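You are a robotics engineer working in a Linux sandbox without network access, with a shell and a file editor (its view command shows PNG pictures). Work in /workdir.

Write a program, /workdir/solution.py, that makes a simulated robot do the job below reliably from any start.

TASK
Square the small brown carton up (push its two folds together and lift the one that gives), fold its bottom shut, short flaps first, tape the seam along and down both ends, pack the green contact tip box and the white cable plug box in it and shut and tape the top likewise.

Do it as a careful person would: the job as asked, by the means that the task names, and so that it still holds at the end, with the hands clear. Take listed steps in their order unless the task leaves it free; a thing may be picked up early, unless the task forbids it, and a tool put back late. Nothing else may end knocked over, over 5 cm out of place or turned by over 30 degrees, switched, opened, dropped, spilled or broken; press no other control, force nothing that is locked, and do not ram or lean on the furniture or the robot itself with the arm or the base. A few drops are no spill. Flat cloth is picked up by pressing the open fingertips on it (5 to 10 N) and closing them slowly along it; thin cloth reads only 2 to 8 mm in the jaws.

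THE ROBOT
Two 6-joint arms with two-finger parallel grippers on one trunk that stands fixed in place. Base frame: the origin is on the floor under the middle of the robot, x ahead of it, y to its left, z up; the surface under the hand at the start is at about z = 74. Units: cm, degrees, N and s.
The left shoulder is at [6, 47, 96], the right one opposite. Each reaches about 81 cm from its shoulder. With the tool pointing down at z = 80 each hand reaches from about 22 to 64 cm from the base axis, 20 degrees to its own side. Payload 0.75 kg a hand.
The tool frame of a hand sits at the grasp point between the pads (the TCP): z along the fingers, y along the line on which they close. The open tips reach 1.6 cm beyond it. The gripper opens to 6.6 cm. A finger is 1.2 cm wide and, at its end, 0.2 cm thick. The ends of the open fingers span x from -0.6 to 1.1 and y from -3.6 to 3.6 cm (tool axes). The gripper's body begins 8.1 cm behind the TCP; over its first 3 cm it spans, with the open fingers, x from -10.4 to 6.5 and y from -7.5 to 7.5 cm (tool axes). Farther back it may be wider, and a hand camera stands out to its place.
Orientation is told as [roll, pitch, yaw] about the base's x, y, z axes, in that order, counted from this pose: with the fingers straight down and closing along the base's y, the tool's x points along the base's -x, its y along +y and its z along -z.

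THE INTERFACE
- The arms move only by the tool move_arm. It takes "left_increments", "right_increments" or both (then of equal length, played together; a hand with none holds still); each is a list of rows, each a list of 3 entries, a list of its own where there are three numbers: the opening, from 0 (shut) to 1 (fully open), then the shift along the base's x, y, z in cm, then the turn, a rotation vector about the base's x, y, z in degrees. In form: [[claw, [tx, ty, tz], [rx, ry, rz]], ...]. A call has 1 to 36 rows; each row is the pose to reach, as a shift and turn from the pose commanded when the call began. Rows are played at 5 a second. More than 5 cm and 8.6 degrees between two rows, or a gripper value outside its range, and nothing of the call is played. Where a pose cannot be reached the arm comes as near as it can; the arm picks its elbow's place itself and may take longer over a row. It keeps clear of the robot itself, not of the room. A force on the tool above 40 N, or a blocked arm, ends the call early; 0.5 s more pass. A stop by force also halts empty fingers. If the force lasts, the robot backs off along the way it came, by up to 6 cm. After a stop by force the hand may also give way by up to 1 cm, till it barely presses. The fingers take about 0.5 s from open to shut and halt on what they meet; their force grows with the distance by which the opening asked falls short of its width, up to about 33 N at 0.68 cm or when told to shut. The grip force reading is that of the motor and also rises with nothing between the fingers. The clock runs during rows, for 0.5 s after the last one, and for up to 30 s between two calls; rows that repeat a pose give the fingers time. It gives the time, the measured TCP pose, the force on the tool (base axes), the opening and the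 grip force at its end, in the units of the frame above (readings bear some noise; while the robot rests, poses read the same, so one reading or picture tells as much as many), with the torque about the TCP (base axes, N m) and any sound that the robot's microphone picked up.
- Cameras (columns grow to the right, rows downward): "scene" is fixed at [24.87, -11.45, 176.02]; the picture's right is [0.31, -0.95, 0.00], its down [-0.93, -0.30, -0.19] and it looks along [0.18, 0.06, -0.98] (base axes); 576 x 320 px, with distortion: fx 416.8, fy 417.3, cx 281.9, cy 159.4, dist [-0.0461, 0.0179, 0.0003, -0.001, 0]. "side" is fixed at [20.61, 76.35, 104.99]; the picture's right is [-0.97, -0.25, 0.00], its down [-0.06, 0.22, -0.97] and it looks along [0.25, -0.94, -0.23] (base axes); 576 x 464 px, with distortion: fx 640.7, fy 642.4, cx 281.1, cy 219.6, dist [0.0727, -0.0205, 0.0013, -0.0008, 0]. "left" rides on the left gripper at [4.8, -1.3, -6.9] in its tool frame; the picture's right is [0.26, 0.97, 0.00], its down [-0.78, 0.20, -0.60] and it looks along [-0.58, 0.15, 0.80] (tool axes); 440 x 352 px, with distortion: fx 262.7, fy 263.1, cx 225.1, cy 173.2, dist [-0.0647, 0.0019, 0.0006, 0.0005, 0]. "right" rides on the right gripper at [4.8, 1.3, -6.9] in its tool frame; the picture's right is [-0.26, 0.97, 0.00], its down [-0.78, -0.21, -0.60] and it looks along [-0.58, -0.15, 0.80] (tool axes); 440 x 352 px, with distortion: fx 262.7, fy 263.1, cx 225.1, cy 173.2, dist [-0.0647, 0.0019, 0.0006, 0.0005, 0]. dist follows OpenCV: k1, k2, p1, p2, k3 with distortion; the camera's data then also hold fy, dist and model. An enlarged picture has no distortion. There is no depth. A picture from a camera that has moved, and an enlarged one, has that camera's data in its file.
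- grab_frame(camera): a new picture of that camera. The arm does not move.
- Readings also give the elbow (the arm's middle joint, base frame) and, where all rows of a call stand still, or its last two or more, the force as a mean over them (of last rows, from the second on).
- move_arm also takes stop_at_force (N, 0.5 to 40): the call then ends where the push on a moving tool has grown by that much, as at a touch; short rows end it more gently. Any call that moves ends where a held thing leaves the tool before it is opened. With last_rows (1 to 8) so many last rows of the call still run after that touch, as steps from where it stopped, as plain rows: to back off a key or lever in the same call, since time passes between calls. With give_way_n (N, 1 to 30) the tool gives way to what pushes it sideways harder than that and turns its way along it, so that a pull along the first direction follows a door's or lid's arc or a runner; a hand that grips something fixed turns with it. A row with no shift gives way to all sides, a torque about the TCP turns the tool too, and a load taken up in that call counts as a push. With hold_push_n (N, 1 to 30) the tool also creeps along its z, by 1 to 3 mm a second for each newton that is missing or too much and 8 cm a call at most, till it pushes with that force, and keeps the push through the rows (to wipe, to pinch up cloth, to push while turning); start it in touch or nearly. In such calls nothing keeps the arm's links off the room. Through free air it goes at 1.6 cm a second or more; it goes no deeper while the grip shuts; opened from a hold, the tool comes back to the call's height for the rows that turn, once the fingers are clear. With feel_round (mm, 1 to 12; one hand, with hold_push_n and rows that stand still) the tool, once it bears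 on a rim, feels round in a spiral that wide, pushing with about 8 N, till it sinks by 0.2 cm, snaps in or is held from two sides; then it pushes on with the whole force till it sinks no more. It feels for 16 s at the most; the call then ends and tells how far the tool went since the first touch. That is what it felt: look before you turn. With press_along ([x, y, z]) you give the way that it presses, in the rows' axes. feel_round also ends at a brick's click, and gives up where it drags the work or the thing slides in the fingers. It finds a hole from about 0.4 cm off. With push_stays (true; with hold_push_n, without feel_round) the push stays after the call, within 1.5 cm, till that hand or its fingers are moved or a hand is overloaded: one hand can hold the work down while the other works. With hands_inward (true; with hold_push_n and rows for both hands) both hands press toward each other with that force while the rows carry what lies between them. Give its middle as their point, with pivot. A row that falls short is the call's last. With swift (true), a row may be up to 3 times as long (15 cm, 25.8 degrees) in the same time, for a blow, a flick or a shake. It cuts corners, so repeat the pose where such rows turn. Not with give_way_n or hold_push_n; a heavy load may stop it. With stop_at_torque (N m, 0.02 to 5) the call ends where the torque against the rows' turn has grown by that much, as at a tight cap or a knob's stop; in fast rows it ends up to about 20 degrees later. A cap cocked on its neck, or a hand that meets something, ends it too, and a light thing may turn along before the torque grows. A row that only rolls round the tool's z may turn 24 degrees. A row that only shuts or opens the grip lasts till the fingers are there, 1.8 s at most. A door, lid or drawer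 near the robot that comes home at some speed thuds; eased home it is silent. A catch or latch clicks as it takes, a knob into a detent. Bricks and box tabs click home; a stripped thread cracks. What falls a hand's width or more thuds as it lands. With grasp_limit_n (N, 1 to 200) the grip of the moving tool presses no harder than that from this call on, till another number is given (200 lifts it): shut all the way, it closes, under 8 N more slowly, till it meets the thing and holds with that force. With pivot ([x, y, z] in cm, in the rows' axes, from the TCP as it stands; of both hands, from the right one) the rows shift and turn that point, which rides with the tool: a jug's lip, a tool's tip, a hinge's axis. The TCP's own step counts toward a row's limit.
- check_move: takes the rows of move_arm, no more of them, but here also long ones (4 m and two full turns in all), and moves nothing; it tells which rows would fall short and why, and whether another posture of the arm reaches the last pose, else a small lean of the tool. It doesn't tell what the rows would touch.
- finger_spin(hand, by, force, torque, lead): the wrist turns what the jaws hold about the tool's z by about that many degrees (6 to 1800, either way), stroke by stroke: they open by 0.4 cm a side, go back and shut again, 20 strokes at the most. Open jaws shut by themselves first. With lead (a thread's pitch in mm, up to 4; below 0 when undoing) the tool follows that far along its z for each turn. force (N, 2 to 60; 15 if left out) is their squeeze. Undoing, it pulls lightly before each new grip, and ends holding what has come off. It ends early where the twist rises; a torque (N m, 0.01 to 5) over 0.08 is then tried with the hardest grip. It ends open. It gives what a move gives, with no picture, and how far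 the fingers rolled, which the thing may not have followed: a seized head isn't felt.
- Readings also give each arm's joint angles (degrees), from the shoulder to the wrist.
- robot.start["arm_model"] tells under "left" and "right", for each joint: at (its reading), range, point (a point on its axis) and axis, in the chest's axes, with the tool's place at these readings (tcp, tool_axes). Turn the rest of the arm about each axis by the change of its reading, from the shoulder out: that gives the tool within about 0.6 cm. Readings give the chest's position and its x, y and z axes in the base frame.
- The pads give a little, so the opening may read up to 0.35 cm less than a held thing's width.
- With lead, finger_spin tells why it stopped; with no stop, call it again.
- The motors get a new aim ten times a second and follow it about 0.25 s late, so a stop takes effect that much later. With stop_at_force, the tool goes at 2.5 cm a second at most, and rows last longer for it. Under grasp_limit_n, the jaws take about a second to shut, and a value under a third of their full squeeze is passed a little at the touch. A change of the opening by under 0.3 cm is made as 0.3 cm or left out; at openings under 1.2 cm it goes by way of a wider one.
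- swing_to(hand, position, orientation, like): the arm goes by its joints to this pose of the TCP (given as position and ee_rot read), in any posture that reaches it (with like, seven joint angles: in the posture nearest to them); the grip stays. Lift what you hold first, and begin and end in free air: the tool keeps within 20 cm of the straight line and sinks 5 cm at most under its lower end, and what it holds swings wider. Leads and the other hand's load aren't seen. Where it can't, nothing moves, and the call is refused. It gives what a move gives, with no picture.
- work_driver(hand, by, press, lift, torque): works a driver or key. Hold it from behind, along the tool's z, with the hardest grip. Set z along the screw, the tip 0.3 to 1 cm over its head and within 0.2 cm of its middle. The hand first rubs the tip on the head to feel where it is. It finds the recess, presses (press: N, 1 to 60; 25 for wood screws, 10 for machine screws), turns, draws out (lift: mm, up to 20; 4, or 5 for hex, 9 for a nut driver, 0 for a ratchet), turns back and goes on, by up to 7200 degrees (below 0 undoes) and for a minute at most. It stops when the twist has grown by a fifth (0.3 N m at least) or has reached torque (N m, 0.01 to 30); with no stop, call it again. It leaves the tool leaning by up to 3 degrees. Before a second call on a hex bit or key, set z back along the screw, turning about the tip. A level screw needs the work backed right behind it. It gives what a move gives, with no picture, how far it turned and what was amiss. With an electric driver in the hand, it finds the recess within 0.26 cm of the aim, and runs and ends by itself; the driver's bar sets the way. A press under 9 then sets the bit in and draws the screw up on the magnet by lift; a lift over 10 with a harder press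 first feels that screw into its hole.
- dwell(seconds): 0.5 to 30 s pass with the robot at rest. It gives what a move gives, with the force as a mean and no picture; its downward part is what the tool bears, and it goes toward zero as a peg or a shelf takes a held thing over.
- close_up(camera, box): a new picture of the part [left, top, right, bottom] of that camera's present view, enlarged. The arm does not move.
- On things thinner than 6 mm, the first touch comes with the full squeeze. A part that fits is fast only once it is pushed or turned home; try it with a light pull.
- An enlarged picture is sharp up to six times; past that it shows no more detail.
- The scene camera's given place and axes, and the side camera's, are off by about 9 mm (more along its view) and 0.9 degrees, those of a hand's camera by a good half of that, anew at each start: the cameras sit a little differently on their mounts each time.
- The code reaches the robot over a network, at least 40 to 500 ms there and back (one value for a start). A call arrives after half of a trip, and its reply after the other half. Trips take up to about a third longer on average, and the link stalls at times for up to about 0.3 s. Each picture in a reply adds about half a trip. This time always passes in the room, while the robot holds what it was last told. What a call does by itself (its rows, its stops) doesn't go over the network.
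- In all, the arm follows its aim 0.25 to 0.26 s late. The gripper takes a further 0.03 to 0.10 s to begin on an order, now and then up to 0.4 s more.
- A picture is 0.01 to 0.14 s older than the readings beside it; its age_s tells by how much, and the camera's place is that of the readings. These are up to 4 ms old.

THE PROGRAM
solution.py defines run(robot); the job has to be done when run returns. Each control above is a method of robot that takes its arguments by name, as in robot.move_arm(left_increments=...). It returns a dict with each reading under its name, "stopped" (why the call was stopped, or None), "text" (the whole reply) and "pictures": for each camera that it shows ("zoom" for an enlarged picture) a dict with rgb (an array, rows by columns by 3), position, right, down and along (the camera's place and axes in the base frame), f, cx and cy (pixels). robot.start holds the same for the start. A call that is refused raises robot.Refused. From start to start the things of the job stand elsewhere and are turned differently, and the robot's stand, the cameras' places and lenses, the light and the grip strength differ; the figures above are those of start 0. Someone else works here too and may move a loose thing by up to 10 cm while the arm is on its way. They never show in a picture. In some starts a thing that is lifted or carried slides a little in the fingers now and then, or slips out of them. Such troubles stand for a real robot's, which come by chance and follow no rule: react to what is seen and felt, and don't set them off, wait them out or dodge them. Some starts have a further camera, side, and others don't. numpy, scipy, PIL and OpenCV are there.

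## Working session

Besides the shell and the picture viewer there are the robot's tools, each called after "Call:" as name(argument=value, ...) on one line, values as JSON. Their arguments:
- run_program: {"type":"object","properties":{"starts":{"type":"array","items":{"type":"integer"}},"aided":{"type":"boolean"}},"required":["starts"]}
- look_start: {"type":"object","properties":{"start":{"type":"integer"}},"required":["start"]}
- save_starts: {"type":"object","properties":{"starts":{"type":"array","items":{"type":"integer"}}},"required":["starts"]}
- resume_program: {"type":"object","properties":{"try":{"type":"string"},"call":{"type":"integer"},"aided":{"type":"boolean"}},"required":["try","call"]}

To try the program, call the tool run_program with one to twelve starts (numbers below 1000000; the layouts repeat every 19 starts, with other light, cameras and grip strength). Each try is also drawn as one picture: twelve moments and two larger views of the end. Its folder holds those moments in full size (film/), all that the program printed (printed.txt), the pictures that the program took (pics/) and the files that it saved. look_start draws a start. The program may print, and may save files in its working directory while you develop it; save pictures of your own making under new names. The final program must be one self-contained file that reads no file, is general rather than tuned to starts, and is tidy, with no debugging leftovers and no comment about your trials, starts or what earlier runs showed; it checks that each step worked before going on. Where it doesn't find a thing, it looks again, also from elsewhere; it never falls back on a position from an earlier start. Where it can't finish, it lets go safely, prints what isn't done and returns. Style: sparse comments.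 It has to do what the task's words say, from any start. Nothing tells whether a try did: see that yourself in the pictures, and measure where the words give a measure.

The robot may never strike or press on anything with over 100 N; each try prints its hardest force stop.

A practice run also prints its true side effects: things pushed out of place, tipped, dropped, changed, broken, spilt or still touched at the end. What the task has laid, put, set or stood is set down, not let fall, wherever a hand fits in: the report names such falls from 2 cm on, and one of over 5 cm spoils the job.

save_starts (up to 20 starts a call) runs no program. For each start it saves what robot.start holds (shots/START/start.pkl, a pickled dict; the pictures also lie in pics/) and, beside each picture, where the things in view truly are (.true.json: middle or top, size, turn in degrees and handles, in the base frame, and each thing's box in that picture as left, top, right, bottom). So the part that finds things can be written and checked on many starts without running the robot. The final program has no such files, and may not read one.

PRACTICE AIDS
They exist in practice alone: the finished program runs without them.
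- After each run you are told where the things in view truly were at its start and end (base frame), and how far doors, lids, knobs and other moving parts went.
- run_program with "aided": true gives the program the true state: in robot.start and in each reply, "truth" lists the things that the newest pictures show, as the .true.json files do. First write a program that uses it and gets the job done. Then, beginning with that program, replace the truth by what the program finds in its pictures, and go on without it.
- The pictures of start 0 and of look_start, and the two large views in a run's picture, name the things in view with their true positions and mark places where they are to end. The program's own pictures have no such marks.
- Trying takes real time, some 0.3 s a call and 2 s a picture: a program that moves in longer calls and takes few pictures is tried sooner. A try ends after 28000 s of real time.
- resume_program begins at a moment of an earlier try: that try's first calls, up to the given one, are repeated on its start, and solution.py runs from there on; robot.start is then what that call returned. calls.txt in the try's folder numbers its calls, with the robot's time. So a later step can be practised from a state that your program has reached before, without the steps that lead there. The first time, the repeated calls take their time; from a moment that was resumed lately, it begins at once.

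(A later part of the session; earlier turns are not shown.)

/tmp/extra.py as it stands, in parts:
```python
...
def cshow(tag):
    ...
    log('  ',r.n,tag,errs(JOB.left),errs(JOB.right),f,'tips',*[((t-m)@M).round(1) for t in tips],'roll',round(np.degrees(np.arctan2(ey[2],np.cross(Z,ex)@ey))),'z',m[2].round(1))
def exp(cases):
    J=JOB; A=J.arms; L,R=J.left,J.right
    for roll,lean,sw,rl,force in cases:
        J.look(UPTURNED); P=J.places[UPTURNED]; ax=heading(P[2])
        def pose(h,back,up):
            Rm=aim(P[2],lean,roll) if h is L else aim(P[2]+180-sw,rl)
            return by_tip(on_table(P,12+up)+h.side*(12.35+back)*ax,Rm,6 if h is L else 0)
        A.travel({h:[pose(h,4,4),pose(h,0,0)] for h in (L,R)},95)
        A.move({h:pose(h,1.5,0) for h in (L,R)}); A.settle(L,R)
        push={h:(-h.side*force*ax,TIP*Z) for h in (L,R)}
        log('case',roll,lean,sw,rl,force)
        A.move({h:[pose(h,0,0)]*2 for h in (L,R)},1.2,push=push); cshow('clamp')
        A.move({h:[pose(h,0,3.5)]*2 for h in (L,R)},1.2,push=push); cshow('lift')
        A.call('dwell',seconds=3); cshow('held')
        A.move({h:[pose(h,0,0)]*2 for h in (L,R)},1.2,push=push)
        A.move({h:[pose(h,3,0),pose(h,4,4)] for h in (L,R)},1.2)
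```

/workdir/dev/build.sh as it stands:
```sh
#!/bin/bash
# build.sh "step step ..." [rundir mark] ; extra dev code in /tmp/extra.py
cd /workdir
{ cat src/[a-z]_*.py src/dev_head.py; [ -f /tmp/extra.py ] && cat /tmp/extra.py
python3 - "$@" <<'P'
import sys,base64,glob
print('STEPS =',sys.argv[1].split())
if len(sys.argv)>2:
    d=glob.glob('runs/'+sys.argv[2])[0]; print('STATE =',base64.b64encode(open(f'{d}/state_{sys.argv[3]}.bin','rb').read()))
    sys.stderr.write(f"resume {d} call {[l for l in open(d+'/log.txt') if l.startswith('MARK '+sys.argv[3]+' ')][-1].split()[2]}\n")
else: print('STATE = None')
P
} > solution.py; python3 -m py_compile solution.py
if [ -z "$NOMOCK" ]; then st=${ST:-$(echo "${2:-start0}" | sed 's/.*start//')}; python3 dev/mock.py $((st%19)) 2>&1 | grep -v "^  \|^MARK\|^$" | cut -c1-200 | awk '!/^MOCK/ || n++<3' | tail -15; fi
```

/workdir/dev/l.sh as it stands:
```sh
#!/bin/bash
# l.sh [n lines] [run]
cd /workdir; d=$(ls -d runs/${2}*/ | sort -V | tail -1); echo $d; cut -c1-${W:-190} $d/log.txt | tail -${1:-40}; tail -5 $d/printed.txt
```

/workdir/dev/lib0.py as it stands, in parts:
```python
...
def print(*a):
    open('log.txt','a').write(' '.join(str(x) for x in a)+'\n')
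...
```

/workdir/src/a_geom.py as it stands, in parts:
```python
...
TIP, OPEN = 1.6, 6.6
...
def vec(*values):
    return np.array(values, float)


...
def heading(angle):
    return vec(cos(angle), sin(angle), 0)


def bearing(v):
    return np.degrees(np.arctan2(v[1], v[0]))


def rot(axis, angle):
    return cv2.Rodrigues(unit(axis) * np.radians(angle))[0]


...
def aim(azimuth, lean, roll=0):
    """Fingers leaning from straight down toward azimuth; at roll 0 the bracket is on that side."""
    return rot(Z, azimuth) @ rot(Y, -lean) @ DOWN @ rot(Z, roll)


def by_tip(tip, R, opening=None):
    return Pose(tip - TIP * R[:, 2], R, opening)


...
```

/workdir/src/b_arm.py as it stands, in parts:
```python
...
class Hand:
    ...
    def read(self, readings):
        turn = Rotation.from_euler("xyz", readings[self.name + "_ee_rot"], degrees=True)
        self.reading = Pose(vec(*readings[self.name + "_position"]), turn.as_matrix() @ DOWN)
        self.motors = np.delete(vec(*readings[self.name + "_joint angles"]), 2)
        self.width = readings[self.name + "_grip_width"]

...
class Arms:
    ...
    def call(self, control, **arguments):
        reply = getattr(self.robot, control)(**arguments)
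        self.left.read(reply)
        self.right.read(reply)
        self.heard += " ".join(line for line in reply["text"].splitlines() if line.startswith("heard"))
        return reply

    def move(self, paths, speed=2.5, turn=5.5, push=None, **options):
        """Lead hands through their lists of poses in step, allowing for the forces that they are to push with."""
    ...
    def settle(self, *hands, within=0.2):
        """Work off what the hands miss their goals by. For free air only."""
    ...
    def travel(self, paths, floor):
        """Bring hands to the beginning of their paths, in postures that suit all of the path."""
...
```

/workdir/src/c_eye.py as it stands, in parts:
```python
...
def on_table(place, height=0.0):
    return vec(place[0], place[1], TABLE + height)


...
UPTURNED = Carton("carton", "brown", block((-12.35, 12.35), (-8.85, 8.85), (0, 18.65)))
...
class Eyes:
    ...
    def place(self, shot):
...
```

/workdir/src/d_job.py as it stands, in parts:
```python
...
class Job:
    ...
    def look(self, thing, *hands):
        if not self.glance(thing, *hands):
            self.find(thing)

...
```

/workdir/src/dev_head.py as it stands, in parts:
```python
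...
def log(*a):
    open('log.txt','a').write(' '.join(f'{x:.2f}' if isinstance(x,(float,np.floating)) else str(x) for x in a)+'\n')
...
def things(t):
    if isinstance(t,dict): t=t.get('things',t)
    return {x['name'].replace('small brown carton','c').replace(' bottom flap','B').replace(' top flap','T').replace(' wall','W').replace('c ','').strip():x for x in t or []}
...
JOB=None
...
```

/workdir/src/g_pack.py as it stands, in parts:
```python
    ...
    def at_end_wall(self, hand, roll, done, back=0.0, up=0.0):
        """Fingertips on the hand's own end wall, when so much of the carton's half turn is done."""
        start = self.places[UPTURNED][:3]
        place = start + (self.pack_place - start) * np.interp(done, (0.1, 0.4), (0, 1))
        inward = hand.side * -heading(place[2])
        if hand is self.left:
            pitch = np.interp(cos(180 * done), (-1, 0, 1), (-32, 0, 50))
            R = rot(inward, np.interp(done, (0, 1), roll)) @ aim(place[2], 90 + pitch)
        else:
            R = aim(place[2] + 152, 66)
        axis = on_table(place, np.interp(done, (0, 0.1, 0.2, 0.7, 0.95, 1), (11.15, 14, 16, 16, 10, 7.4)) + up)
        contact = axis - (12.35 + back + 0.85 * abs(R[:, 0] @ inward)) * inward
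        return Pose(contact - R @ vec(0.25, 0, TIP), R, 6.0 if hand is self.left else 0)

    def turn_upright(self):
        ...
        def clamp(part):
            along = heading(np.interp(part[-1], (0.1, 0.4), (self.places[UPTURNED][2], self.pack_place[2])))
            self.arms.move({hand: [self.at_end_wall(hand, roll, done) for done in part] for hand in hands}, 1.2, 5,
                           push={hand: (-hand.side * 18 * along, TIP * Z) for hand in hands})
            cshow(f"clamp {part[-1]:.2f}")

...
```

```bash
cd /workdir; W=250 dev/l.sh 18
```

```text
runs/074_start0/
  see 325 carto 1 [ 38.8 -15.4 -48.9   0.3  90.   90.   90. ] [-0.1 -0.4  0.1]
case 0 72 28 66 14
   332 clamp l[ 0.03 -0.33  0.88] r[-0.04 -0.28 -0.48]  F l[-15.  22.   5.] r[ 20. -14.  -4.] tips [-12.1   3.1  -0.9] [-12.1  -3.1  -0.9] [12.7 -0.2 -2.3] roll 0 z 87.60
   334 lift l[ 0.13 -0.03 -0.26] r[-0.26 -0.33 -0.5 ]  F l[-8.  6. -5.] r[  8. -10.  -5.] tips [-12.1   3.8  -2. ] [-12.2  -2.3  -0.8] [12.7 -0.2 -2.2] roll 11 z 90.60
   336 held l[ 0.1   0.01 -0.25] r[-0.27 -0.26 -0.32]  F l[-8.  6. -4.] r[ 11. -10.  -4.] tips [-12.1   4.2  -0.5] [-12.2  -1.9   0.5] [12.6  0.3 -0.7] roll 9 z 89.20
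  see 339 carto 1 [ 38.2 -16.2 -48.5   0.3  90.   90.   90. ] [-0.1 -0.2 -0.5]
case 0 58 10 75 14
   344 clamp l[ 0.03 -0.27  0.44] r[ 0.01 -0.11 -0.44]  F l[-14.  18.   2.] r[ 17. -12.  -4.] tips [-12.2   2.9  -1.6] [-12.2  -3.3  -1.5] [12.5 -0.3 -2.3] roll 0 z 87.70
   346 lift l[-0.01 -0.21  0.04] r[-0.14 -0.16 -0.4 ]  F l[-11.  12.  -4.] r[ 18. -10.  -5.] tips [-12.2   2.9  -1.4] [-12.2  -3.3  -1.4] [12.5 -0.3 -2.3] roll 0 z 91.00
   348 held l[-0.01 -0.33  0.25] r[-0.13 -0.32 -0.33]  F l[-11.  12.  -2.] r[ 18. -13.  -5.] tips [-12.2   2.8  -1.6] [-12.2  -3.4  -1.6] [12.6 -0.2 -2.4] roll -1 z 91.20
  see 351 carto 1 [ 38.1 -16.2 -48.    0.4  90.   90.   90. ] [-0.1 -0.3 -0. ]
case 180 40 28 66 14
   358 clamp l[-0.12 -0.24  1.23] r[ 0.17 -0.6  -0.75]  F l[-16.  24.   3.] r[ 21. -16.  -5.] tips [-12.4  -3.5  -2. ] [-12.4   2.7  -2. ] [12.7 -0.7 -2.5] roll 0 z 88.50
   360 lift l[-0.22 -0.22  0.8 ] r[-0.06 -0.69 -0.89]  F l[-14.  15.  -3.] r[ 13. -15.  -6.] tips [-12.4  -3.5  -1.8] [-12.4   2.7  -1.7] [12.7 -0.6 -2.5] roll -1 z 91.60
   362 held l[-0.19 -0.29  1.01] r[ 0.03 -0.7  -0.78]  F l[-12.  15.  -2.] r[ 14. -15.  -5.] tips [-12.5  -3.4  -1.9] [-12.5   2.8  -1.8] [12.7 -0.6 -2.5] roll -1 z 91.80
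MARK exp07228661405810751418040286614 364
```

```bash
cd /workdir; dev/build.sh "fix exp([(0,58,10,75,14),(0,72,28,66,14),(0,72,28,66,9)]) turn_upright" 070_start0 put_gun_back
```

```text
case 0 58 10 75 14
case 0 72 28 66 14
case 0 72 28 66 9
== 0 rows 597resume runs/070_start0 call 324
```

Call:
resume_program(try="070_start0", call=324, aided=true)

```text
start 0: the program ran to its end; ended at 593 s after 26 calls; force stops 1, the hardest at 40 N; side effects: sp carton right is still touched; sp carton left is still touched; picture: runs/075_start0/film.png
truly, at the start (base frame, cm): small brown carton middle [46.1, -7.1, 74.2], turned -90.0 degrees; green contact tip box middle [40.8, 17.8, 75.7], turned 77.0 degrees; small brown carton inside top [41.7, -7.1, 82.8], turned -90.0 degrees; white cable plug box middle [56.5, 21.0, 76.2], turned -20.0 degrees; small brown carton left bottom flap middle [37.1, -3.7, 74.9], turned to 0.0 degrees (shut 90.0, open 0.0); small brown carton left wall middle [46.1, -3.6, 74.9], turned to 2.0 degrees (shut 90.0, open 0.0); small brown carton front bottom flap middle [36.8, -7.2, 74.2], turned to 0.0 degrees (shut 90.0, open 0.0); small brown carton back bottom flap middle [36.9, -24.2, 75.2], turned to 0.0 degrees (shut 90.0, open 0.0); small brown carton left top flap middle [55.1, -3.5, 74.9], turned to 0.0 degrees (shut 90.0, open 0.0); folded orange t-shirt middle [51.0, 46.6, 76.9], turned -89.0 degrees; folded orange t-shirt middle [51.6, 45.8, 74.9], turned -91.0 degrees; small brown carton back wall middle [46.3, -24.1, 75.2], turned to 178.0 degrees (shut 90.0, open 0.0); small brown carton front top flap middle [55.5, -7.1, 74.2], turned to 0.0 degrees (shut 90.0, open 0.0)
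truly, at the end (base frame, cm): small brown carton middle [45.2, -10.4, 87.6], turned 132.0 degrees; green contact tip box middle [35.4, 23.9, 75.7], turned 77.0 degrees; small brown carton inside top [38.7, -16.2, 92.1], turned 132.0 degrees; white cable plug box middle [53.0, 21.6, 76.2], turned -14.0 degrees; small brown carton left wall middle [46.8, -25.3, 87.6], turned to 89.9 degrees (shut 90.0, open 0.0); small brown carton right wall middle [30.6, -7.1, 87.6], turned to 89.9 degrees (shut 90.0, open 0.0); small brown carton right bottom flap middle [33.5, -10.3, 92.3], turned to 89.9 degrees (shut 90.0, open 0.0); small brown carton left bottom flap middle [43.9, -22.0, 92.3], turned to 89.9 degrees (shut 90.0, open 0.0); small brown carton left top flap middle [46.8, -25.3, 78.7], turned to 0.0 degrees (shut 90.0, open 0.0); small brown carton right top flap middle [30.6, -7.1, 78.7], turned to -0.0 degrees (shut 90.0, open 0.0); small brown carton front bottom flap middle [42.0, -13.3, 92.7], turned to 90.2 degrees (shut 90.0, open 0.0); small brown carton back bottom flap middle [35.4, -19.1, 92.7], turned to 90.1 degrees (shut 90.0, open 0.0); small brown carton back wall middle [32.2, -21.9, 87.6], turned to 90.1 degrees (shut 90.0, open 0.0); small brown carton front top flap middle [45.2, -10.4, 78.3], turned to -0.4 degrees (shut 90.0, open 0.0); carton leaflet middle [75.2, -23.2, 87.3], turned -93.0 degrees; red tape gun middle [46.9, -54.6, 76.9], turned 9.0 degrees
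truly, parts that move: small brown carton left bottom flap turns from 90 (shut) to 0 (open) degrees: 0 at the start, 0 to 90 on the way, 89.9 at the end; small brown carton left wall turns from 90 (shut) to 0 (open) degrees: 2 at the start, 2 to 89.9 on the way, 89.9 at the end; small brown carton front bottom flap turns from 90 (shut) to 0 (open) degrees: 0 at the start, 0 to 90.3 on the way, 90.2 at the end; small brown carton back bottom flap turns from 90 (shut) to 0 (open) degrees: 0 at the start, 0 to 90.2 on the way, 90.1 at the end; small brown carton left top flap turns from 90 (shut) to 0 (open) degrees: 0 at the start, 0 to 0 on the way, 0 at the end; small brown carton back wall turns from 90 (shut) to 0 (open) degrees: 178 at the start, 90.1 to 178 on the way, 90.1 at the end; small brown carton front top flap turns from 90 (shut) to 0 (open) degrees: 0 at the start, -0.4 to 0.7 on the way, -0.4 at the end; small brown carton right wall turns from 90 (shut) to 0 (open) degrees: 89.9 at the start, 89.9 to 89.9 on the way, 89.9 at the end
```

```bash
cd /workdir; W=250 dev/l.sh 34 | grep -v "see\|MARK"
```

```text
runs/075_start0/
case 0 58 10 75 14
   332 clamp l[-0.12 -0.43  0.91] r[-0.12 -0.24 -0.51]  F l[-14.  19.   2.] r[ 21. -12.  -5.] tips [-12.2   2.6  -1.8] [-12.2  -3.6  -1.8] [12.6 -0.4 -2.3] roll 0 z 88.00
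   334 lift l[-0.07 -0.39  0.3 ] r[-0.08 -0.26 -0.54]  F l[-11.  12.  -3.] r[ 16. -12.  -4.] tips [-12.2   2.6  -1.5] [-12.3  -3.6  -1.5] [12.5 -0.4 -2.4] roll -1 z 91.10
   336 held l[-0.03 -0.5   0.64] r[-0.02 -0.33 -0.39]  F l[-10.  11.  -3.] r[ 15. -13.  -4.] tips [-12.1   2.6  -1.5] [-12.2  -3.6  -1.5] [12.6 -0.4 -2.3] roll -1 z 91.30
case 0 72 28 66 14
   345 clamp l[-0.   -0.43  0.76] r[-0.08 -0.38 -0.69]  F l[-15.  22.   6.] r[ 19. -14.  -4.] tips [-12.    2.9  -1.1] [-12.1  -3.3  -1. ] [12.7 -0.2 -2.5] roll 0 z 87.60
   347 lift l[-0.04 -0.1  -0.11] r[-0.41 -0.33 -0.8 ]  F l[-8.  5. -4.] r[  8. -11.  -3.] tips [-12.1   3.3   1.4] [-12.2  -2.9   1.3] [12.6 -0.3  0.9] roll 0 z 87.70
   349 held l[ 0.03 -0.   -0.11] r[-0.36 -0.25 -0.56]  F l[-8.  7. -3.] r[  8. -11.  -2.] tips [-12.1   3.4   1.5] [-12.1  -2.8   1.5] [12.7 -0.2  1.1] roll 0 z 87.60
  >> 350 stopped in row 4 (left hand): the force on the tool passed its limit at 40 N (the readings are from after the stop); the commanded pose is now the measured one
FAILED the arm was stopped: stopped in row 4 (left hand): the force on the tool passed its limit at 40 N (the readings are from after the stop); the commanded pose is now the measured one
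```

```bash
cd /workdir; python3 - <<'E'
p='/tmp/extra.py'; s=open(p).read()
s=s.replace("""        A.call('dwell',seconds=3); cshow('held')
        A.move({h:[pose(h,0,0)]*2 for h in (L,R)},1.2,push=push)
        A.move({h:[pose(h,3,0),pose(h,4,4)] for h in (L,R)},1.2)""","""        A.call('dwell',seconds=2); cshow('held')
        up=things(A.robot.truth).get('leftW',{'centre':[0,0,87.65]})['centre'][2]-87.65
        A.move({h:[pose(h,0,3.5-up)]*2 for h in (L,R)},1.2,push=push)
        A.move({h:[pose(h,3,3.5-up),pose(h,4,4)] for h in (L,R)},1.2)""").replace("; cshow('clamp')","")
open(p,'w').write(s)
E
dev/build.sh "fix exp([(0,72,10,75,14),(0,58,28,66,14),(0,72,28,66,19),(0,58,10,75,8),(0,85,0,85,14),(0,58,28,80,14),(0,58,10,60,14)])" 070_start0 put_gun_back
```

```text
case 0 72 10 75 14
case 0 58 28 66 14
case 0 72 28 66 19
case 0 58 10 75 8
FAILED the left hand cannot reach [27. -2. 90.]
== 0 rows 514resume runs/070_start0 call 324
```

Call:
resume_program(try="070_start0", call=324, aided=true)

```text
start 0: the program ran to its end; ended at 697 s after 90 calls; force stops 0; side effects: none; picture: runs/076_start0/film.png
truly, at the start (base frame, cm): small brown carton middle [46.1, -7.1, 74.2], turned -90.0 degrees; green contact tip box middle [40.8, 17.8, 75.7], turned 77.0 degrees; small brown carton inside top [41.7, -7.1, 82.8], turned -90.0 degrees; white cable plug box middle [56.5, 21.0, 76.2], turned -20.0 degrees; small brown carton left bottom flap middle [37.1, -3.7, 74.9], turned to 0.0 degrees (shut 90.0, open 0.0); small brown carton left wall middle [46.1, -3.6, 74.9], turned to 2.0 degrees (shut 90.0, open 0.0); small brown carton front bottom flap middle [36.8, -7.2, 74.2], turned to 0.0 degrees (shut 90.0, open 0.0);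 small brown carton back bottom flap middle [36.9, -24.2, 75.2], turned to 0.0 degrees (shut 90.0, open 0.0); small brown carton left top flap middle [55.1, -3.5, 74.9], turned to 0.0 degrees (shut 90.0, open 0.0); folded orange t-shirt middle [51.0, 46.6, 76.9], turned -89.0 degrees; folded orange t-shirt middle [51.6, 45.8, 74.9], turned -91.0 degrees; small brown carton back wall middle [46.3, -24.1, 75.2], turned to 178.0 degrees (shut 90.0, open 0.0); small brown carton front top flap middle [55.5, -7.1, 74.2], turned to 0.0 degrees (shut 90.0, open 0.0)
truly, at the end (base frame, cm): small brown carton middle [33.9, -18.5, 74.2], turned 105.0 degrees; green contact tip box middle [35.4, 23.9, 75.7], turned 77.0 degrees; white cable plug box middle [53.0, 21.6, 76.2], turned -14.0 degrees; small brown carton left wall middle [37.0, -30.3, 82.9], turned to 89.9 degrees (shut 90.0, open 0.0); small brown carton right top flap middle [22.1, -9.1, 82.8], turned to 0.9 degrees (shut 90.0, open 0.0); small brown carton right wall middle [30.7, -6.7, 82.9], turned to 89.9 degrees (shut 90.0, open 0.0); small brown carton left top flap middle [28.3, -32.5, 82.9], turned to 0.9 degrees (shut 90.0, open 0.0); small brown carton left bottom flap middle [40.5, -24.9, 82.9], turned to 89.8 degrees (shut 90.0, open 0.0); small brown carton right bottom flap middle [36.4, -9.7, 82.9], turned to 89.8 degrees (shut 90.0, open 0.0); small brown carton back wall middle [33.9, -18.5, 91.5], turned to 90.1 degrees (shut 90.0, open 0.0); small brown carton back top flap middle [24.8, -20.9, 91.6], turned to -0.9 degrees (shut 90.0, open 0.0); small brown carton back bottom flap middle [38.8, -17.2, 87.2], turned to 89.9 degrees (shut 90.0, open 0.0); small brown carton front bottom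 flap middle [38.8, -17.2, 78.5], turned to 90.0 degrees (shut 90.0, open 0.0); small brown carton front top flap middle [24.8, -20.9, 74.2], turned to 0.5 degrees (shut 90.0, open 0.0); red tape gun middle [46.9, -54.6, 76.9], turned 9.0 degrees; carton leaflet middle [75.2, -23.2, 87.3], turned -93.0 degrees
truly, parts that move: small brown carton left bottom flap turns from 90 (shut) to 0 (open) degrees: 0 at the start, 0 to 90 on the way, 89.8 at the end; small brown carton left wall turns from 90 (shut) to 0 (open) degrees: 2 at the start, 2 to 89.9 on the way, 89.9 at the end; small brown carton front bottom flap turns from 90 (shut) to 0 (open) degrees: 0 at the start, 0 to 90.3 on the way, 90 at the end; small brown carton back bottom flap turns from 90 (shut) to 0 (open) degrees: 0 at the start, 0 to 90.2 on the way, 89.9 at the end; small brown carton left top flap turns from 90 (shut) to 0 (open) degrees: 0 at the start, 0 to 0.9 on the way, 0.9 at the end; small brown carton back wall turns from 90 (shut) to 0 (open) degrees: 178 at the start, 90.1 to 178 on the way, 90.1 at the end; small brown carton front top flap turns from 90 (shut) to 0 (open) degrees: 0 at the start, 0 to 0.8 on the way, 0.5 at the end; small brown carton right bottom flap turns from 90 (shut) to 0 (open) degrees: 90 at the start, 89.8 to 90 on the way, 89.8 at the end
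```

```bash
cd /workdir; W=250 dev/l.sh 34 | grep -v "see\|MARK"
```

```text
runs/076_start0/
case 0 72 10 75 14
   333 lift l[ 0.1  -0.11 -0.16] r[-0.3  -0.31 -0.44]  F l[-8.  5. -5.] r[ 17. -10.  -4.] tips [-12.1   3.   -1.1] [-12.1  -3.2  -1.1] [12.6 -0.4 -2.3] roll 0 z 90.60
   335 held l[ 0.12 -0.01 -0.25] r[-0.36 -0.24 -0.4 ]  F l[-8.  6. -4.] r[ 16. -10.  -4.] tips [-12.1   3.4  -1.3] [-12.2  -2.8  -1.3] [12.5 -0.6 -2.3] roll 0 z 90.80
case 0 58 28 66 14
   345 lift l[-0.22 -0.3   0.21] r[-0.32 -0.4  -0.62]  F l[-11.  13.  -3.] r[ 10. -12.  -5.] tips [-12.2   0.9   0.6] [-12.2  -2.6  -4.5] [12.7 -0.1 -2.6] roll -56 z 89.90
   347 held l[ 0.11 -0.32  0.6 ] r[-0.4  -0.33 -0.48]  F l[-10.  14.  -3.] r[ 11. -13.  -1.] tips [-12.2  -4.3  -4.6] [-11.4  -2.  -10.3] [12.7 -3.  -4.8] roll -113 z 84.20
case 0 72 28 66 19
   359 lift l[ 0.46 -0.07  0.53] r[-0.41 -0.14  0.02]  F l[-3. 10. -4.] r[  5. -17.  -6.] tips [-12.1  -4.   -0.7] [-11.7  -4.   -6.9] [12.7 -5.  -3.5] roll -91 z 85.00
   361 held l[ 0.31 -0.02  0.46] r[-0.37 -0.11  0.19]  F l[-3. 11. -4.] r[  6. -16.  -4.] tips [-12.   -4.   -0.8] [-11.7  -4.1  -7. ] [12.8 -4.9 -3.3] roll -90 z 85.20
case 0 58 10 75 8
   371 lift l[ 0.15 -0.01  0.27] r[-0.24  0.05 -0.23]  F l[-2. 10. -3.] r[ 8. -9. -4.] tips [-12.3  -4.4  -3.5] [-11.7  -2.3  -9.3] [12.6 -2.8 -4.1] roll -110 z 84.60
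   373 held l[0.35 0.01 0.43] r[-0.37  0.06 -0.19]  F l[-1. 10. -2.] r[  8. -12.  -6.] tips [-12.2  -4.6  -3.5] [-11.5  -2.4  -9.3] [12.6 -2.6 -4.1] roll -111 z 84.60
case 0 85 0 85 14
   383 lift l[ 0.31 -0.06 -0.02] r[-0.26  0.04 -0.14]  F l[-0.  7. -5.] r[  7. -13.  -5.] tips [-12.   -3.8  -0.9] [-11.9  -3.9  -7.1] [12.5 -2.8 -4.3] roll -90 z 85.80
   385 held l[ 0.25  0.01 -0.04] r[-0.3   0.04 -0.1 ]  F l[-1.  7. -5.] r[  7. -12.  -5.] tips [-12.1  -3.7  -0.9] [-12.   -3.7  -7.1] [12.5 -2.7 -4.3] roll -90 z 86.00
case 0 58 28 80 14
   398 lift l[ 0.   -0.31  0.65] r[-0.   -0.07 -0.14]  F l[-3. 16. -4.] r[  8. -16.  -7.] tips [-12.3  -4.1  -3.5] [-11.7  -2.5  -9.4] [12.6 -2.7 -4.1] roll -106 z 85.20
   400 held l[ 0.21 -0.27  0.79] r[-0.05 -0.06 -0.11]  F l[-4. 19. -3.] r[  8. -18.  -6.] tips [-12.2  -3.9  -3.5] [-11.5  -2.3  -9.4] [12.6 -2.8 -4. ] roll -106 z 85.40
case 0 58 10 60 14
   410 lift l[ 0.27 -0.14  0.51] r[-0.35 -0.04 -0.21]  F l[-2. 16. -3.] r[  2. -14.  -4.] tips [-12.2  -6.9  -4.7] [-11.3  -7.  -10.8] [12.8 -6.2 -4.9] roll -90 z 82.90
   412 held l[ 0.3  -0.16  0.62] r[-0.35 -0.07 -0.15]  F l[-3. 16. -4.] r[  2. -16.  -4.] tips [-12.2  -6.9  -4.8] [-11.3  -7.  -10.9] [12.7 -6.3 -4.9] roll -90 z 83.00
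```

```bash
cd /workdir; python3 - <<'E'
p='/workdir/src/g_pack.py'; s=open(p).read()
s=s.replace("""            R = aim(place[2] + 152, 66)
""","""            R = rot(inward, -45) @ aim(place[2] + 180, 56)
""").replace("6.0 if hand is self.left else 0","2.6 if hand is self.left else 0").replace("* 18 * along","* 13 * along")
open(p,'w').write(s)
p='/tmp/extra.py'; s=open(p).read()
s=s.replace("k*3.1","k*1.4")
open(p,'w').write(s)
E
cat > /tmp/t.py <<'E'
exec(open('/workdir/dev/env.py').read())
for r in (-45,45):
    R=rot(-heading(-48),r)@aim(132,56); print(r,bearing(R[:,2]),R[2,2],R[:,0])
E
python3 /tmp/t.py
```

```text
-45 106.5012129721155 -0.39540909403555957 [ 0.81 -0.02 -0.59]
45 157.4987870278845 -0.39540909403555957 [-0.06 -0.81 -0.59]
```

```bash
cd /workdir; dev/build.sh "fix turn_upright" 070_start0 put_gun_back
```

```text
== 0 rows 348resume runs/070_start0 call 324
```

Call:
resume_program(try="070_start0", call=324, aided=true)

```text
start 0: the program ran to its end; ended at 621 s after 43 calls; force stops 0; side effects: none; picture: runs/077_start0/film.png
truly, at the start (base frame, cm): small brown carton middle [46.1, -7.1, 74.2], turned -90.0 degrees; green contact tip box middle [40.8, 17.8, 75.7], turned 77.0 degrees; small brown carton inside top [41.7, -7.1, 82.8], turned -90.0 degrees; white cable plug box middle [56.5, 21.0, 76.2], turned -20.0 degrees; small brown carton left bottom flap middle [37.1, -3.7, 74.9], turned to 0.0 degrees (shut 90.0, open 0.0); small brown carton left wall middle [46.1, -3.6, 74.9], turned to 2.0 degrees (shut 90.0, open 0.0); small brown carton front bottom flap middle [36.8, -7.2, 74.2], turned to 0.0 degrees (shut 90.0, open 0.0); small brown carton back bottom flap middle [36.9, -24.2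, 75.2], turned to 0.0 degrees (shut 90.0, open 0.0); small brown carton left top flap middle [55.1, -3.5, 74.9], turned to 0.0 degrees (shut 90.0, open 0.0); folded orange t-shirt middle [51.0, 46.6, 76.9], turned -89.0 degrees; folded orange t-shirt middle [51.6, 45.8, 74.9], turned -91.0 degrees; small brown carton back wall middle [46.3, -24.1, 75.2], turned to 178.0 degrees (shut 90.0, open 0.0); small brown carton front top flap middle [55.5, -7.1, 74.2], turned to 0.0 degrees (shut 90.0, open 0.0)
truly, at the end (base frame, cm): small brown carton middle [46.1, 0.9, 87.6], turned 123.0 degrees; green contact tip box middle [35.4, 23.9, 75.7], turned 77.0 degrees; small brown carton inside top [38.9, -3.8, 92.1], turned 123.0 degrees; white cable plug box middle [53.0, 21.6, 76.2], turned -14.0 degrees; red tape gun middle [46.9, -54.6, 76.9], turned 9.0 degrees; folded orange t-shirt middle [51.0, 46.6, 76.9], turned -89.0 degrees
truly, parts that move: small brown carton left bottom flap turns from 90 (shut) to 0 (open) degrees: 0 at the start, 0 to 90 on the way, 89.9 at the end; small brown carton left wall turns from 90 (shut) to 0 (open) degrees: 2 at the start, 2 to 89.9 on the way, 89.9 at the end; small brown carton front bottom flap turns from 90 (shut) to 0 (open) degrees: 0 at the start, 0 to 90.3 on the way, 90.2 at the end; small brown carton back bottom flap turns from 90 (shut) to 0 (open) degrees: 0 at the start, 0 to 90.2 on the way, 90 at the end; small brown carton left top flap turns from 90 (shut) to 0 (open) degrees: 0 at the start, 0 to 4.2 on the way, 0.7 at the end; small brown carton back wall turns from 90 (shut) to 0 (open) degrees: 178 at the start, 90.1 to 178 on the way, 90.1 at the end; small brown carton front top flap turns from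 90 (shut) to 0 (open) degrees: 0 at the start, 0 to 2.7 on the way, 0.9 at the end; small brown carton right wall turns from 90 (shut) to 0 (open) degrees: 89.9 at the start, 89.9 to 89.9 on the way, 89.9 at the end
```

```bash
cd /workdir; W=250 dev/l.sh 14 | grep -v "MARK"
```

```text
runs/077_start0/
   337 ready (155, -25) l[ 0.17  0.07 -0.1 ] r[ 0.22  0.1  -0.04] W89.9 backB:90 c:[45.4, -9.4, 87.6] y131.0 t90 frontB:90 leftB:90 rightB:90
   340 clamp 0.00 l[ 0.26 -0.26  0.15] r[-0.25  0.11 -0.34]  F l[-10.  14.   2.] r[ 17. -11.  -4.] tips [-12.5  -1.5  -1.7] [-12.5   1.   -2.9] [12.7 -0.6 -2.8] roll 0 z 87.60
   342 clamp 0.05 l[ 0.14 -0.3   0.08] r[-0.35  0.05 -0.34]  F l[-5.  2. -3.] r[15. -9. -4.] tips [-12.5  -1.8  -0.2] [-12.5   0.5  -1.7] [12.7 -0.5 -1.4] roll 0 z 87.60
   344 clamp 0.10 l[ 0.18 -0.33  0.1 ] r[-0.41 -0.02 -0.4 ]  F l[-6.  4. -2.] r[15. -9. -4.] tips [-12.5  -1.7   1.4] [-12.5   0.3  -0.5] [12.7 -0.7  0. ] roll 0 z 87.60
   346 clamp 0.20 l[ 0.35 -0.16  0.39] r[-0.36  0.06 -0.45]  F l[-2.  4. -4.] r[ 13. -10.  -3.] tips [-12.3   2.2   4. ] [-12.3   3.6   1.6] [12.8  3.   2. ] roll 0 z 87.60
   348 clamp 0.30 l[ 0.42 -0.27  0.58] r[-0.2  -0.06 -0.29]  F l[-5.  6.  4.] r[  4. -11.  -2.] tips [-12.2   2.6   4.3] [-12.2   3.2   1.6] [12.9  4.   2.1] roll -1 z 87.70
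   350 clamp 0.40 l[ 0.36 -0.24  0.54] r[0.15 0.07 0.3 ]  F l[-4.  7.  5.] r[  0. -12.   1.] tips [-12.    3.4   4.3] [-12.    3.1   1.5] [12.9  4.4  1.9] roll 0 z 88.10
   352 clamp 0.55 l[ 0.23 -0.23  0.41] r[0.17 0.24 0.24]  F l[-2.  5. -4.] r[  1. -11.   1.] tips [-11.9   4.4   4. ] [-12.    2.9   1.7] [12.9  3.1  2.6] roll 0 z 87.60
   354 clamp 0.70 l[ 0.16 -0.47  0.39] r[0.27 0.17 0.29]  F l[-10.  14.  -2.] r[  3. -12.   0.] tips [-12.    4.3   3.5] [-12.    1.9   2.1] [12.9  3.3  2.6] roll -1 z 87.70
   356 clamp 0.85 l[ 0.34 -0.36  0.63] r[-0.04  0.03  0.22]  F l[-10.  14.   1.] r[  6. -11.   2.] tips [-12.1   4.4  -0.5] [-12.2   1.6  -0.6] [12.9  2.8 -1. ] roll 0 z 87.60
   358 clamp 1.00 l[ 0.46 -0.45  0.84] r[0.2  0.12 0.28]  F l[-10.  12.   4.] r[  1. -12.   2.] tips [-12.1   4.2  -5.9] [-12.2   1.7  -4.7] [12.8  3.1 -5.9] roll 0 z 87.60
   360 let go l[-0.18  0.06 -0.3 ] r[-0.06 -0.01 -0.24] W89.9 backB:90 c:[46.1, 0.9, 87.6] y123.0 t90 frontB:90 leftB:90 rightB:90
  see 367 carto 2 [ 38.9  -4.1 -57.3   0.3   1.2  -2.1   0.4] [ 0.1 -0.2 -0.3]
```

```bash
cd /workdir; python3 - <<'E'
p='/tmp/extra.py'; s=open(p).read()
s=s[:s.index('def exp(')]+'''def exp(cases):
    J=JOB; A=J.arms; L,R=J.left,J.right; J.carton=UPTURNED; J.places[UPTURNED]=vec(38.9,-4,-57,0,90,90,90); J.floor=96
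    for roll,lean,op,force in cases:
        J.look(UPTURNED); P=J.places[UPTURNED]; ax=heading(P[2])
        def pose(h,back,up):
            Rm=aim(P[2],lean,roll) if h is L else rot(-ax,-45)@aim(P[2]+180,56)
            return by_tip(on_table(P,12+up)+h.side*(12.35+back)*ax,Rm,op if h is L else 0)
        A.travel({h:[pose(h,3,3),pose(h,0,0)] for h in (L,R)},90)
        A.move({h:pose(h,1.5,0) for h in (L,R)}); A.settle(L,R)
        push={h:(-h.side*force*ax,TIP*Z) for h in (L,R)}
        log('case',roll,lean,op,force)
        A.move({h:[pose(h,0,0)]*2 for h in (L,R)},1.2,push=push)
        A.move({h:[pose(h,0,2.5)]*2 for h in (L,R)},1.2,push=push); cshow('lift')
        up=things(A.robot.truth).get('leftW',{'centre':[0,0,87.65]})['centre'][2]-87.65
        A.move({h:[pose(h,0,2.5-up)]*2 for h in (L,R)},1.2,push=push)
        A.move({h:[pose(h,2,2.5-up),pose(h,3,3)] for h in (L,R)},1.2)
'''
open(p,'w').write(s)
E
dev/build.sh "exp([(0,88,2.6,13),(0,80,2.6,13),(0,72,2.6,13),(0,72,0,13),(0,58,0,13),(0,80,6,13),(0,80,2.6,20)])" 077_start0 turn_upright
```

```text
FAILED the left hand cannot reach [30. 10. 89.]
== 0 rows 0resume runs/077_start0 call 367
```

Call:
resume_program(try="077_start0", call=367, aided=true)

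```text
start 0: the program ran to its end; ended at 622 s after 1 calls; force stops 0; side effects: none; picture: runs/078_start0/film.png
truly, at the start (base frame, cm): small brown carton middle [46.1, -7.1, 74.2], turned -90.0 degrees; green contact tip box middle [40.8, 17.8, 75.7], turned 77.0 degrees; small brown carton inside top [41.7, -7.1, 82.8], turned -90.0 degrees; white cable plug box middle [56.5, 21.0, 76.2], turned -20.0 degrees; small brown carton left bottom flap middle [37.1, -3.7, 74.9], turned to 0.0 degrees (shut 90.0, open 0.0); small brown carton left wall middle [46.1, -3.6, 74.9], turned to 2.0 degrees (shut 90.0, open 0.0); small brown carton front bottom flap middle [36.8, -7.2, 74.2], turned to 0.0 degrees (shut 90.0, open 0.0); small brown carton back bottom flap middle [36.9, -24.2, 75.2], turned to 0.0 degrees (shut 90.0, open 0.0); small brown carton left top flap middle [55.1, -3.5, 74.9], turned to 0.0 degrees (shut 90.0, open 0.0); folded orange t-shirt middle [51.0, 46.6, 76.9], turned -89.0 degrees; folded orange t-shirt middle [51.6, 45.8, 74.9], turned -91.0 degrees; small brown carton back wall middle [46.3, -24.1, 75.2], turned to 178.0 degrees (shut 90.0, open 0.0); small brown carton front top flap middle [55.5, -7.1, 74.2], turned to 0.0 degrees (shut 90.0, open 0.0)
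truly, at the end (base frame, cm): small brown carton middle [46.1, 0.9, 87.6], turned 123.0 degrees; green contact tip box middle [35.4, 23.9, 75.7], turned 77.0 degrees; small brown carton inside top [38.9, -3.8, 92.1], turned 123.0 degrees; white cable plug box middle [53.0, 21.6, 76.2], turned -14.0 degrees; red tape gun middle [46.9, -54.6, 76.9], turned 9.0 degrees; folded orange t-shirt middle [51.0, 46.6, 76.9], turned -89.0 degrees
truly, parts that move: small brown carton left bottom flap turns from 90 (shut) to 0 (open) degrees: 0 at the start, 0 to 90 on the way, 89.9 at the end; small brown carton left wall turns from 90 (shut) to 0 (open) degrees: 2 at the start, 2 to 89.9 on the way, 89.9 at the end; small brown carton front bottom flap turns from 90 (shut) to 0 (open) degrees: 0 at the start, 0 to 90.3 on the way, 90.2 at the end; small brown carton back bottom flap turns from 90 (shut) to 0 (open) degrees: 0 at the start, 0 to 90.2 on the way, 90 at the end; small brown carton left top flap turns from 90 (shut) to 0 (open) degrees: 0 at the start, 0 to 4.2 on the way, 0.7 at the end; small brown carton back wall turns from 90 (shut) to 0 (open) degrees: 178 at the start, 90.1 to 178 on the way, 90.1 at the end; small brown carton front top flap turns from 90 (shut) to 0 (open) degrees: 0 at the start, 0 to 2.7 on the way, 0.9 at the end; small brown carton right wall turns from 90 (shut) to 0 (open) degrees: 89.9 at the start, 89.9 to 89.9 on the way, 89.9 at the end
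```

```bash
cd /workdir; W=250 dev/l.sh 34 | grep -v "see\|MARK"
```

```text
runs/078_start0/
FAILED the left hand cannot reach [30. 10. 89.]
```

```bash
cd /workdir; python3 - <<'E'
p='/tmp/extra.py'; s=open(p).read()
s=s.replace("else rot(-ax,-45)@aim(P[2]+180,56)","else aim(P[2]+170,78) if op==6.1 else rot(-ax,-45)@aim(P[2]+180,56)")
s=s.replace("""        up=things(A.robot.truth).get('leftW'""","""        if op==6.1:
            P[:2]+=(5,-3); A.move({h:[pose(h,0,1)]*2 for h in (L,R)},1.2,push=push); A.move({h:[pose(h,0,0),pose(h,0,0)] for h in (L,R)},1.2,push=push); A.move({h:[pose(h,2,0),pose(h,3,3)] for h in (L,R)},1.2); continue
        up=things(A.robot.truth).get('leftW'""")
open(p,'w').write(s)
E
dev/build.sh "exp([(0,58,6.1,14),(0,88,2.6,13),(0,80,2.6,13),(0,72,2.6,13),(0,72,0,13),(0,58,0,13),(0,80,6,13),(0,80,2.6,20)])" 077_start0 turn_upright
```

```text
case 0 58 6.10 14
case 0 88 2.60 13
case 0 80 2.60 13
case 0 72 2.60 13
case 0 72 0 13
case 0 58 0 13
case 0 80 6 13
case 0 80 2.60 20
== 0 rows 911resume runs/077_start0 call 367
```

Call:
resume_program(try="077_start0", call=367, aided=true)

```text
start 0: the program ran to its end; ended at 733 s after 84 calls; force stops 0; side effects: none; picture: runs/079_start0/film.png
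truly, at the start (base frame, cm): small brown carton middle [46.1, -7.1, 74.2], turned -90.0 degrees; green contact tip box middle [40.8, 17.8, 75.7], turned 77.0 degrees; small brown carton inside top [41.7, -7.1, 82.8], turned -90.0 degrees; white cable plug box middle [56.5, 21.0, 76.2], turned -20.0 degrees; small brown carton left bottom flap middle [37.1, -3.7, 74.9], turned to 0.0 degrees (shut 90.0, open 0.0); small brown carton left wall middle [46.1, -3.6, 74.9], turned to 2.0 degrees (shut 90.0, open 0.0); small brown carton front bottom flap middle [36.8, -7.2, 74.2], turned to 0.0 degrees (shut 90.0, open 0.0); small brown carton back bottom flap middle [36.9, -24.2, 75.2], turned to 0.0 degrees (shut 90.0, open 0.0); small brown carton left top flap middle [55.1, -3.5, 74.9], turned to 0.0 degrees (shut 90.0, open 0.0); folded orange t-shirt middle [51.0, 46.6, 76.9], turned -89.0 degrees; folded orange t-shirt middle [51.6, 45.8, 74.9], turned -91.0 degrees; small brown carton back wall middle [46.3, -24.1, 75.2], turned to 178.0 degrees (shut 90.0, open 0.0); small brown carton front top flap middle [55.5, -7.1, 74.2], turned to 0.0 degrees (shut 90.0, open 0.0)
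truly, at the end (base frame, cm): small brown carton middle [49.6, -1.7, 87.6], turned 120.0 degrees; green contact tip box middle [35.4, 23.9, 75.7], turned 77.0 degrees; small brown carton inside top [42.0, -6.0, 92.1], turned 120.0 degrees; white cable plug box middle [53.0, 21.6, 76.2], turned -14.0 degrees; small brown carton right wall middle [36.0, 4.6, 87.6], turned to 89.9 degrees (shut 90.0, open 0.0); small brown carton left wall middle [48.0, -16.6, 87.6], turned to 89.9 degrees (shut 90.0, open 0.0); small brown carton right bottom flap middle [38.1, 0.8, 92.3], turned to 89.7 degrees (shut 90.0, open 0.0); small brown carton left bottom flap middle [45.9, -12.8, 92.3], turned to 89.7 degrees (shut 90.0, open 0.0); small brown carton right top flap middle [36.1, 4.5, 78.7], turned to 1.1 degrees (shut 90.0, open 0.0); small brown carton left top flap middle [48.0, -16.6, 78.7], turned to 0.6 degrees (shut 90.0, open 0.0); small brown carton back bottom flap middle [38.2, -8.1, 92.7], turned to 89.8 degrees (shut 90.0, open 0.0); small brown carton front bottom flap middle [45.8, -3.8, 92.7], turned to 90.0 degrees (shut 90.0, open 0.0); small brown carton back wall middle [34.5, -10.3, 87.6], turned to 90.1 degrees (shut 90.0, open 0.0); small brown carton back top flap middle [34.6, -10.2, 78.3], turned to 1.2 degrees (shut 90.0, open 0.0); small brown carton front top flap middle [49.6, -1.7, 78.3], turned to 0.2 degrees (shut 90.0, open 0.0); carton leaflet middle [75.2, -23.2, 87.3], turned -93.0 degrees
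truly, parts that move: small brown carton left bottom flap turns from 90 (shut) to 0 (open) degrees: 0 at the start, 0 to 89.9 on the way, 89.7 at the end; small brown carton left wall turns from 90 (shut) to 0 (open) degrees: 2 at the start, 2 to 89.9 on the way, 89.9 at the end; small brown carton front bottom flap turns from 90 (shut) to 0 (open) degrees: 0 at the start, 0 to 90.2 on the way, 90 at the end; small brown carton back bottom flap turns from 90 (shut) to 0 (open) degrees: 0 at the start, 0 to 90 on the way, 89.8 at the end; small brown carton left top flap turns from 90 (shut) to 0 (open) degrees: 0 at the start, 0 to 0.7 on the way, 0.6 at the end; small brown carton back wall turns from 90 (shut) to 0 (open) degrees: 178 at the start, 90.1 to 178 on the way, 90.1 at the end; small brown carton front top flap turns from 90 (shut) to 0 (open) degrees: 0 at the start, 0 to 0.9 on the way, 0.2 at the end; small brown carton right wall turns from 90 (shut) to 0 (open) degrees: 89.9 at the start, 89.9 to 89.9 on the way, 89.9 at the end
```

```bash
cd /workdir; W=250 dev/l.sh 34 | grep -v "see\|MARK"
```

```text
runs/079_start0/
case 0 58 6.10 14
   378 lift l[ 0.39 -0.08  0.58] r[ 0.03 -0.33 -0.29]  F l[-9. 15. -5.] r[ 16. -11.  -5.] tips [-12.2   1.7  -1. ] [-12.2  -1.1  -1. ] [12.7 -0.3 -1.9] roll -1 z 89.90
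case 0 88 2.60 13
   391 lift l[-0.14 -0.13 -0.29] r[-0.43 -0.27 -0.59]  F l[-5.  8. -7.] r[ 12. -10.  -4.] tips [-11.9   1.6  -1.5] [-12.   -1.2  -1.4] [12.9  0.  -0.8] roll 0 z 89.00
case 0 80 2.60 13
   401 lift l[ 0.02 -0.12  0.35] r[-0.28 -0.3  -0.85]  F l[-3.  5. -5.] r[13. -8. -4.] tips [-12.    1.6  -1.2] [-12.   -1.2  -1.2] [12.9 -0.2 -0. ] roll 0 z 88.70
case 0 72 2.60 13
   410 lift l[ 0.01 -0.37  0.09] r[-0.23 -0.48 -0.55]  F l[-3.  8. -5.] r[ 13. -10.  -4.] tips [-12.    1.1   0.7] [-12.1  -1.7   0.7] [12.8 -0.5  0.2] roll 0 z 87.60
case 0 72 0 13
   420 lift l[ 0.1  -0.35  0.19] r[-0.2  -0.49 -0.89]  F l[-3.  6. -5.] r[ 10. -10.  -5.] tips [-12.    1.6  -0.7] [-12.   -1.2  -0.7] [12.9  0.  -0.1] roll 0 z 88.40
case 0 58 0 13
   430 lift l[ 0.2  -0.2   0.29] r[-0.26 -0.48 -1.01]  F l[-10.  18.  -4.] r[ 12. -14.  -4.] tips [-12.2   1.1   0.4] [-12.2  -1.7   0.4] [12.8 -0.5 -0.3] roll 0 z 87.90
case 0 80 6 13
   440 lift l[ 0.09 -0.27 -0.1 ] r[-0.2  -0.39 -0.3 ]  F l[-4.  8. -6.] r[ 12. -12.  -5.] tips [-11.9   1.5  -1.3] [-12.   -1.3  -1.4] [12.9 -0.4 -0.2] roll -1 z 88.90
case 0 80 2.60 20
   449 lift l[-0.05 -0.55  0.73] r[-0.15 -0.45 -1.15]  F l[-8. 15. -4.] r[ 14. -18.  -6.] tips [-11.9   1.2  -1.2] [-11.9  -1.6  -1.2] [12.9  0.  -0.4] roll 0 z 89.00
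```

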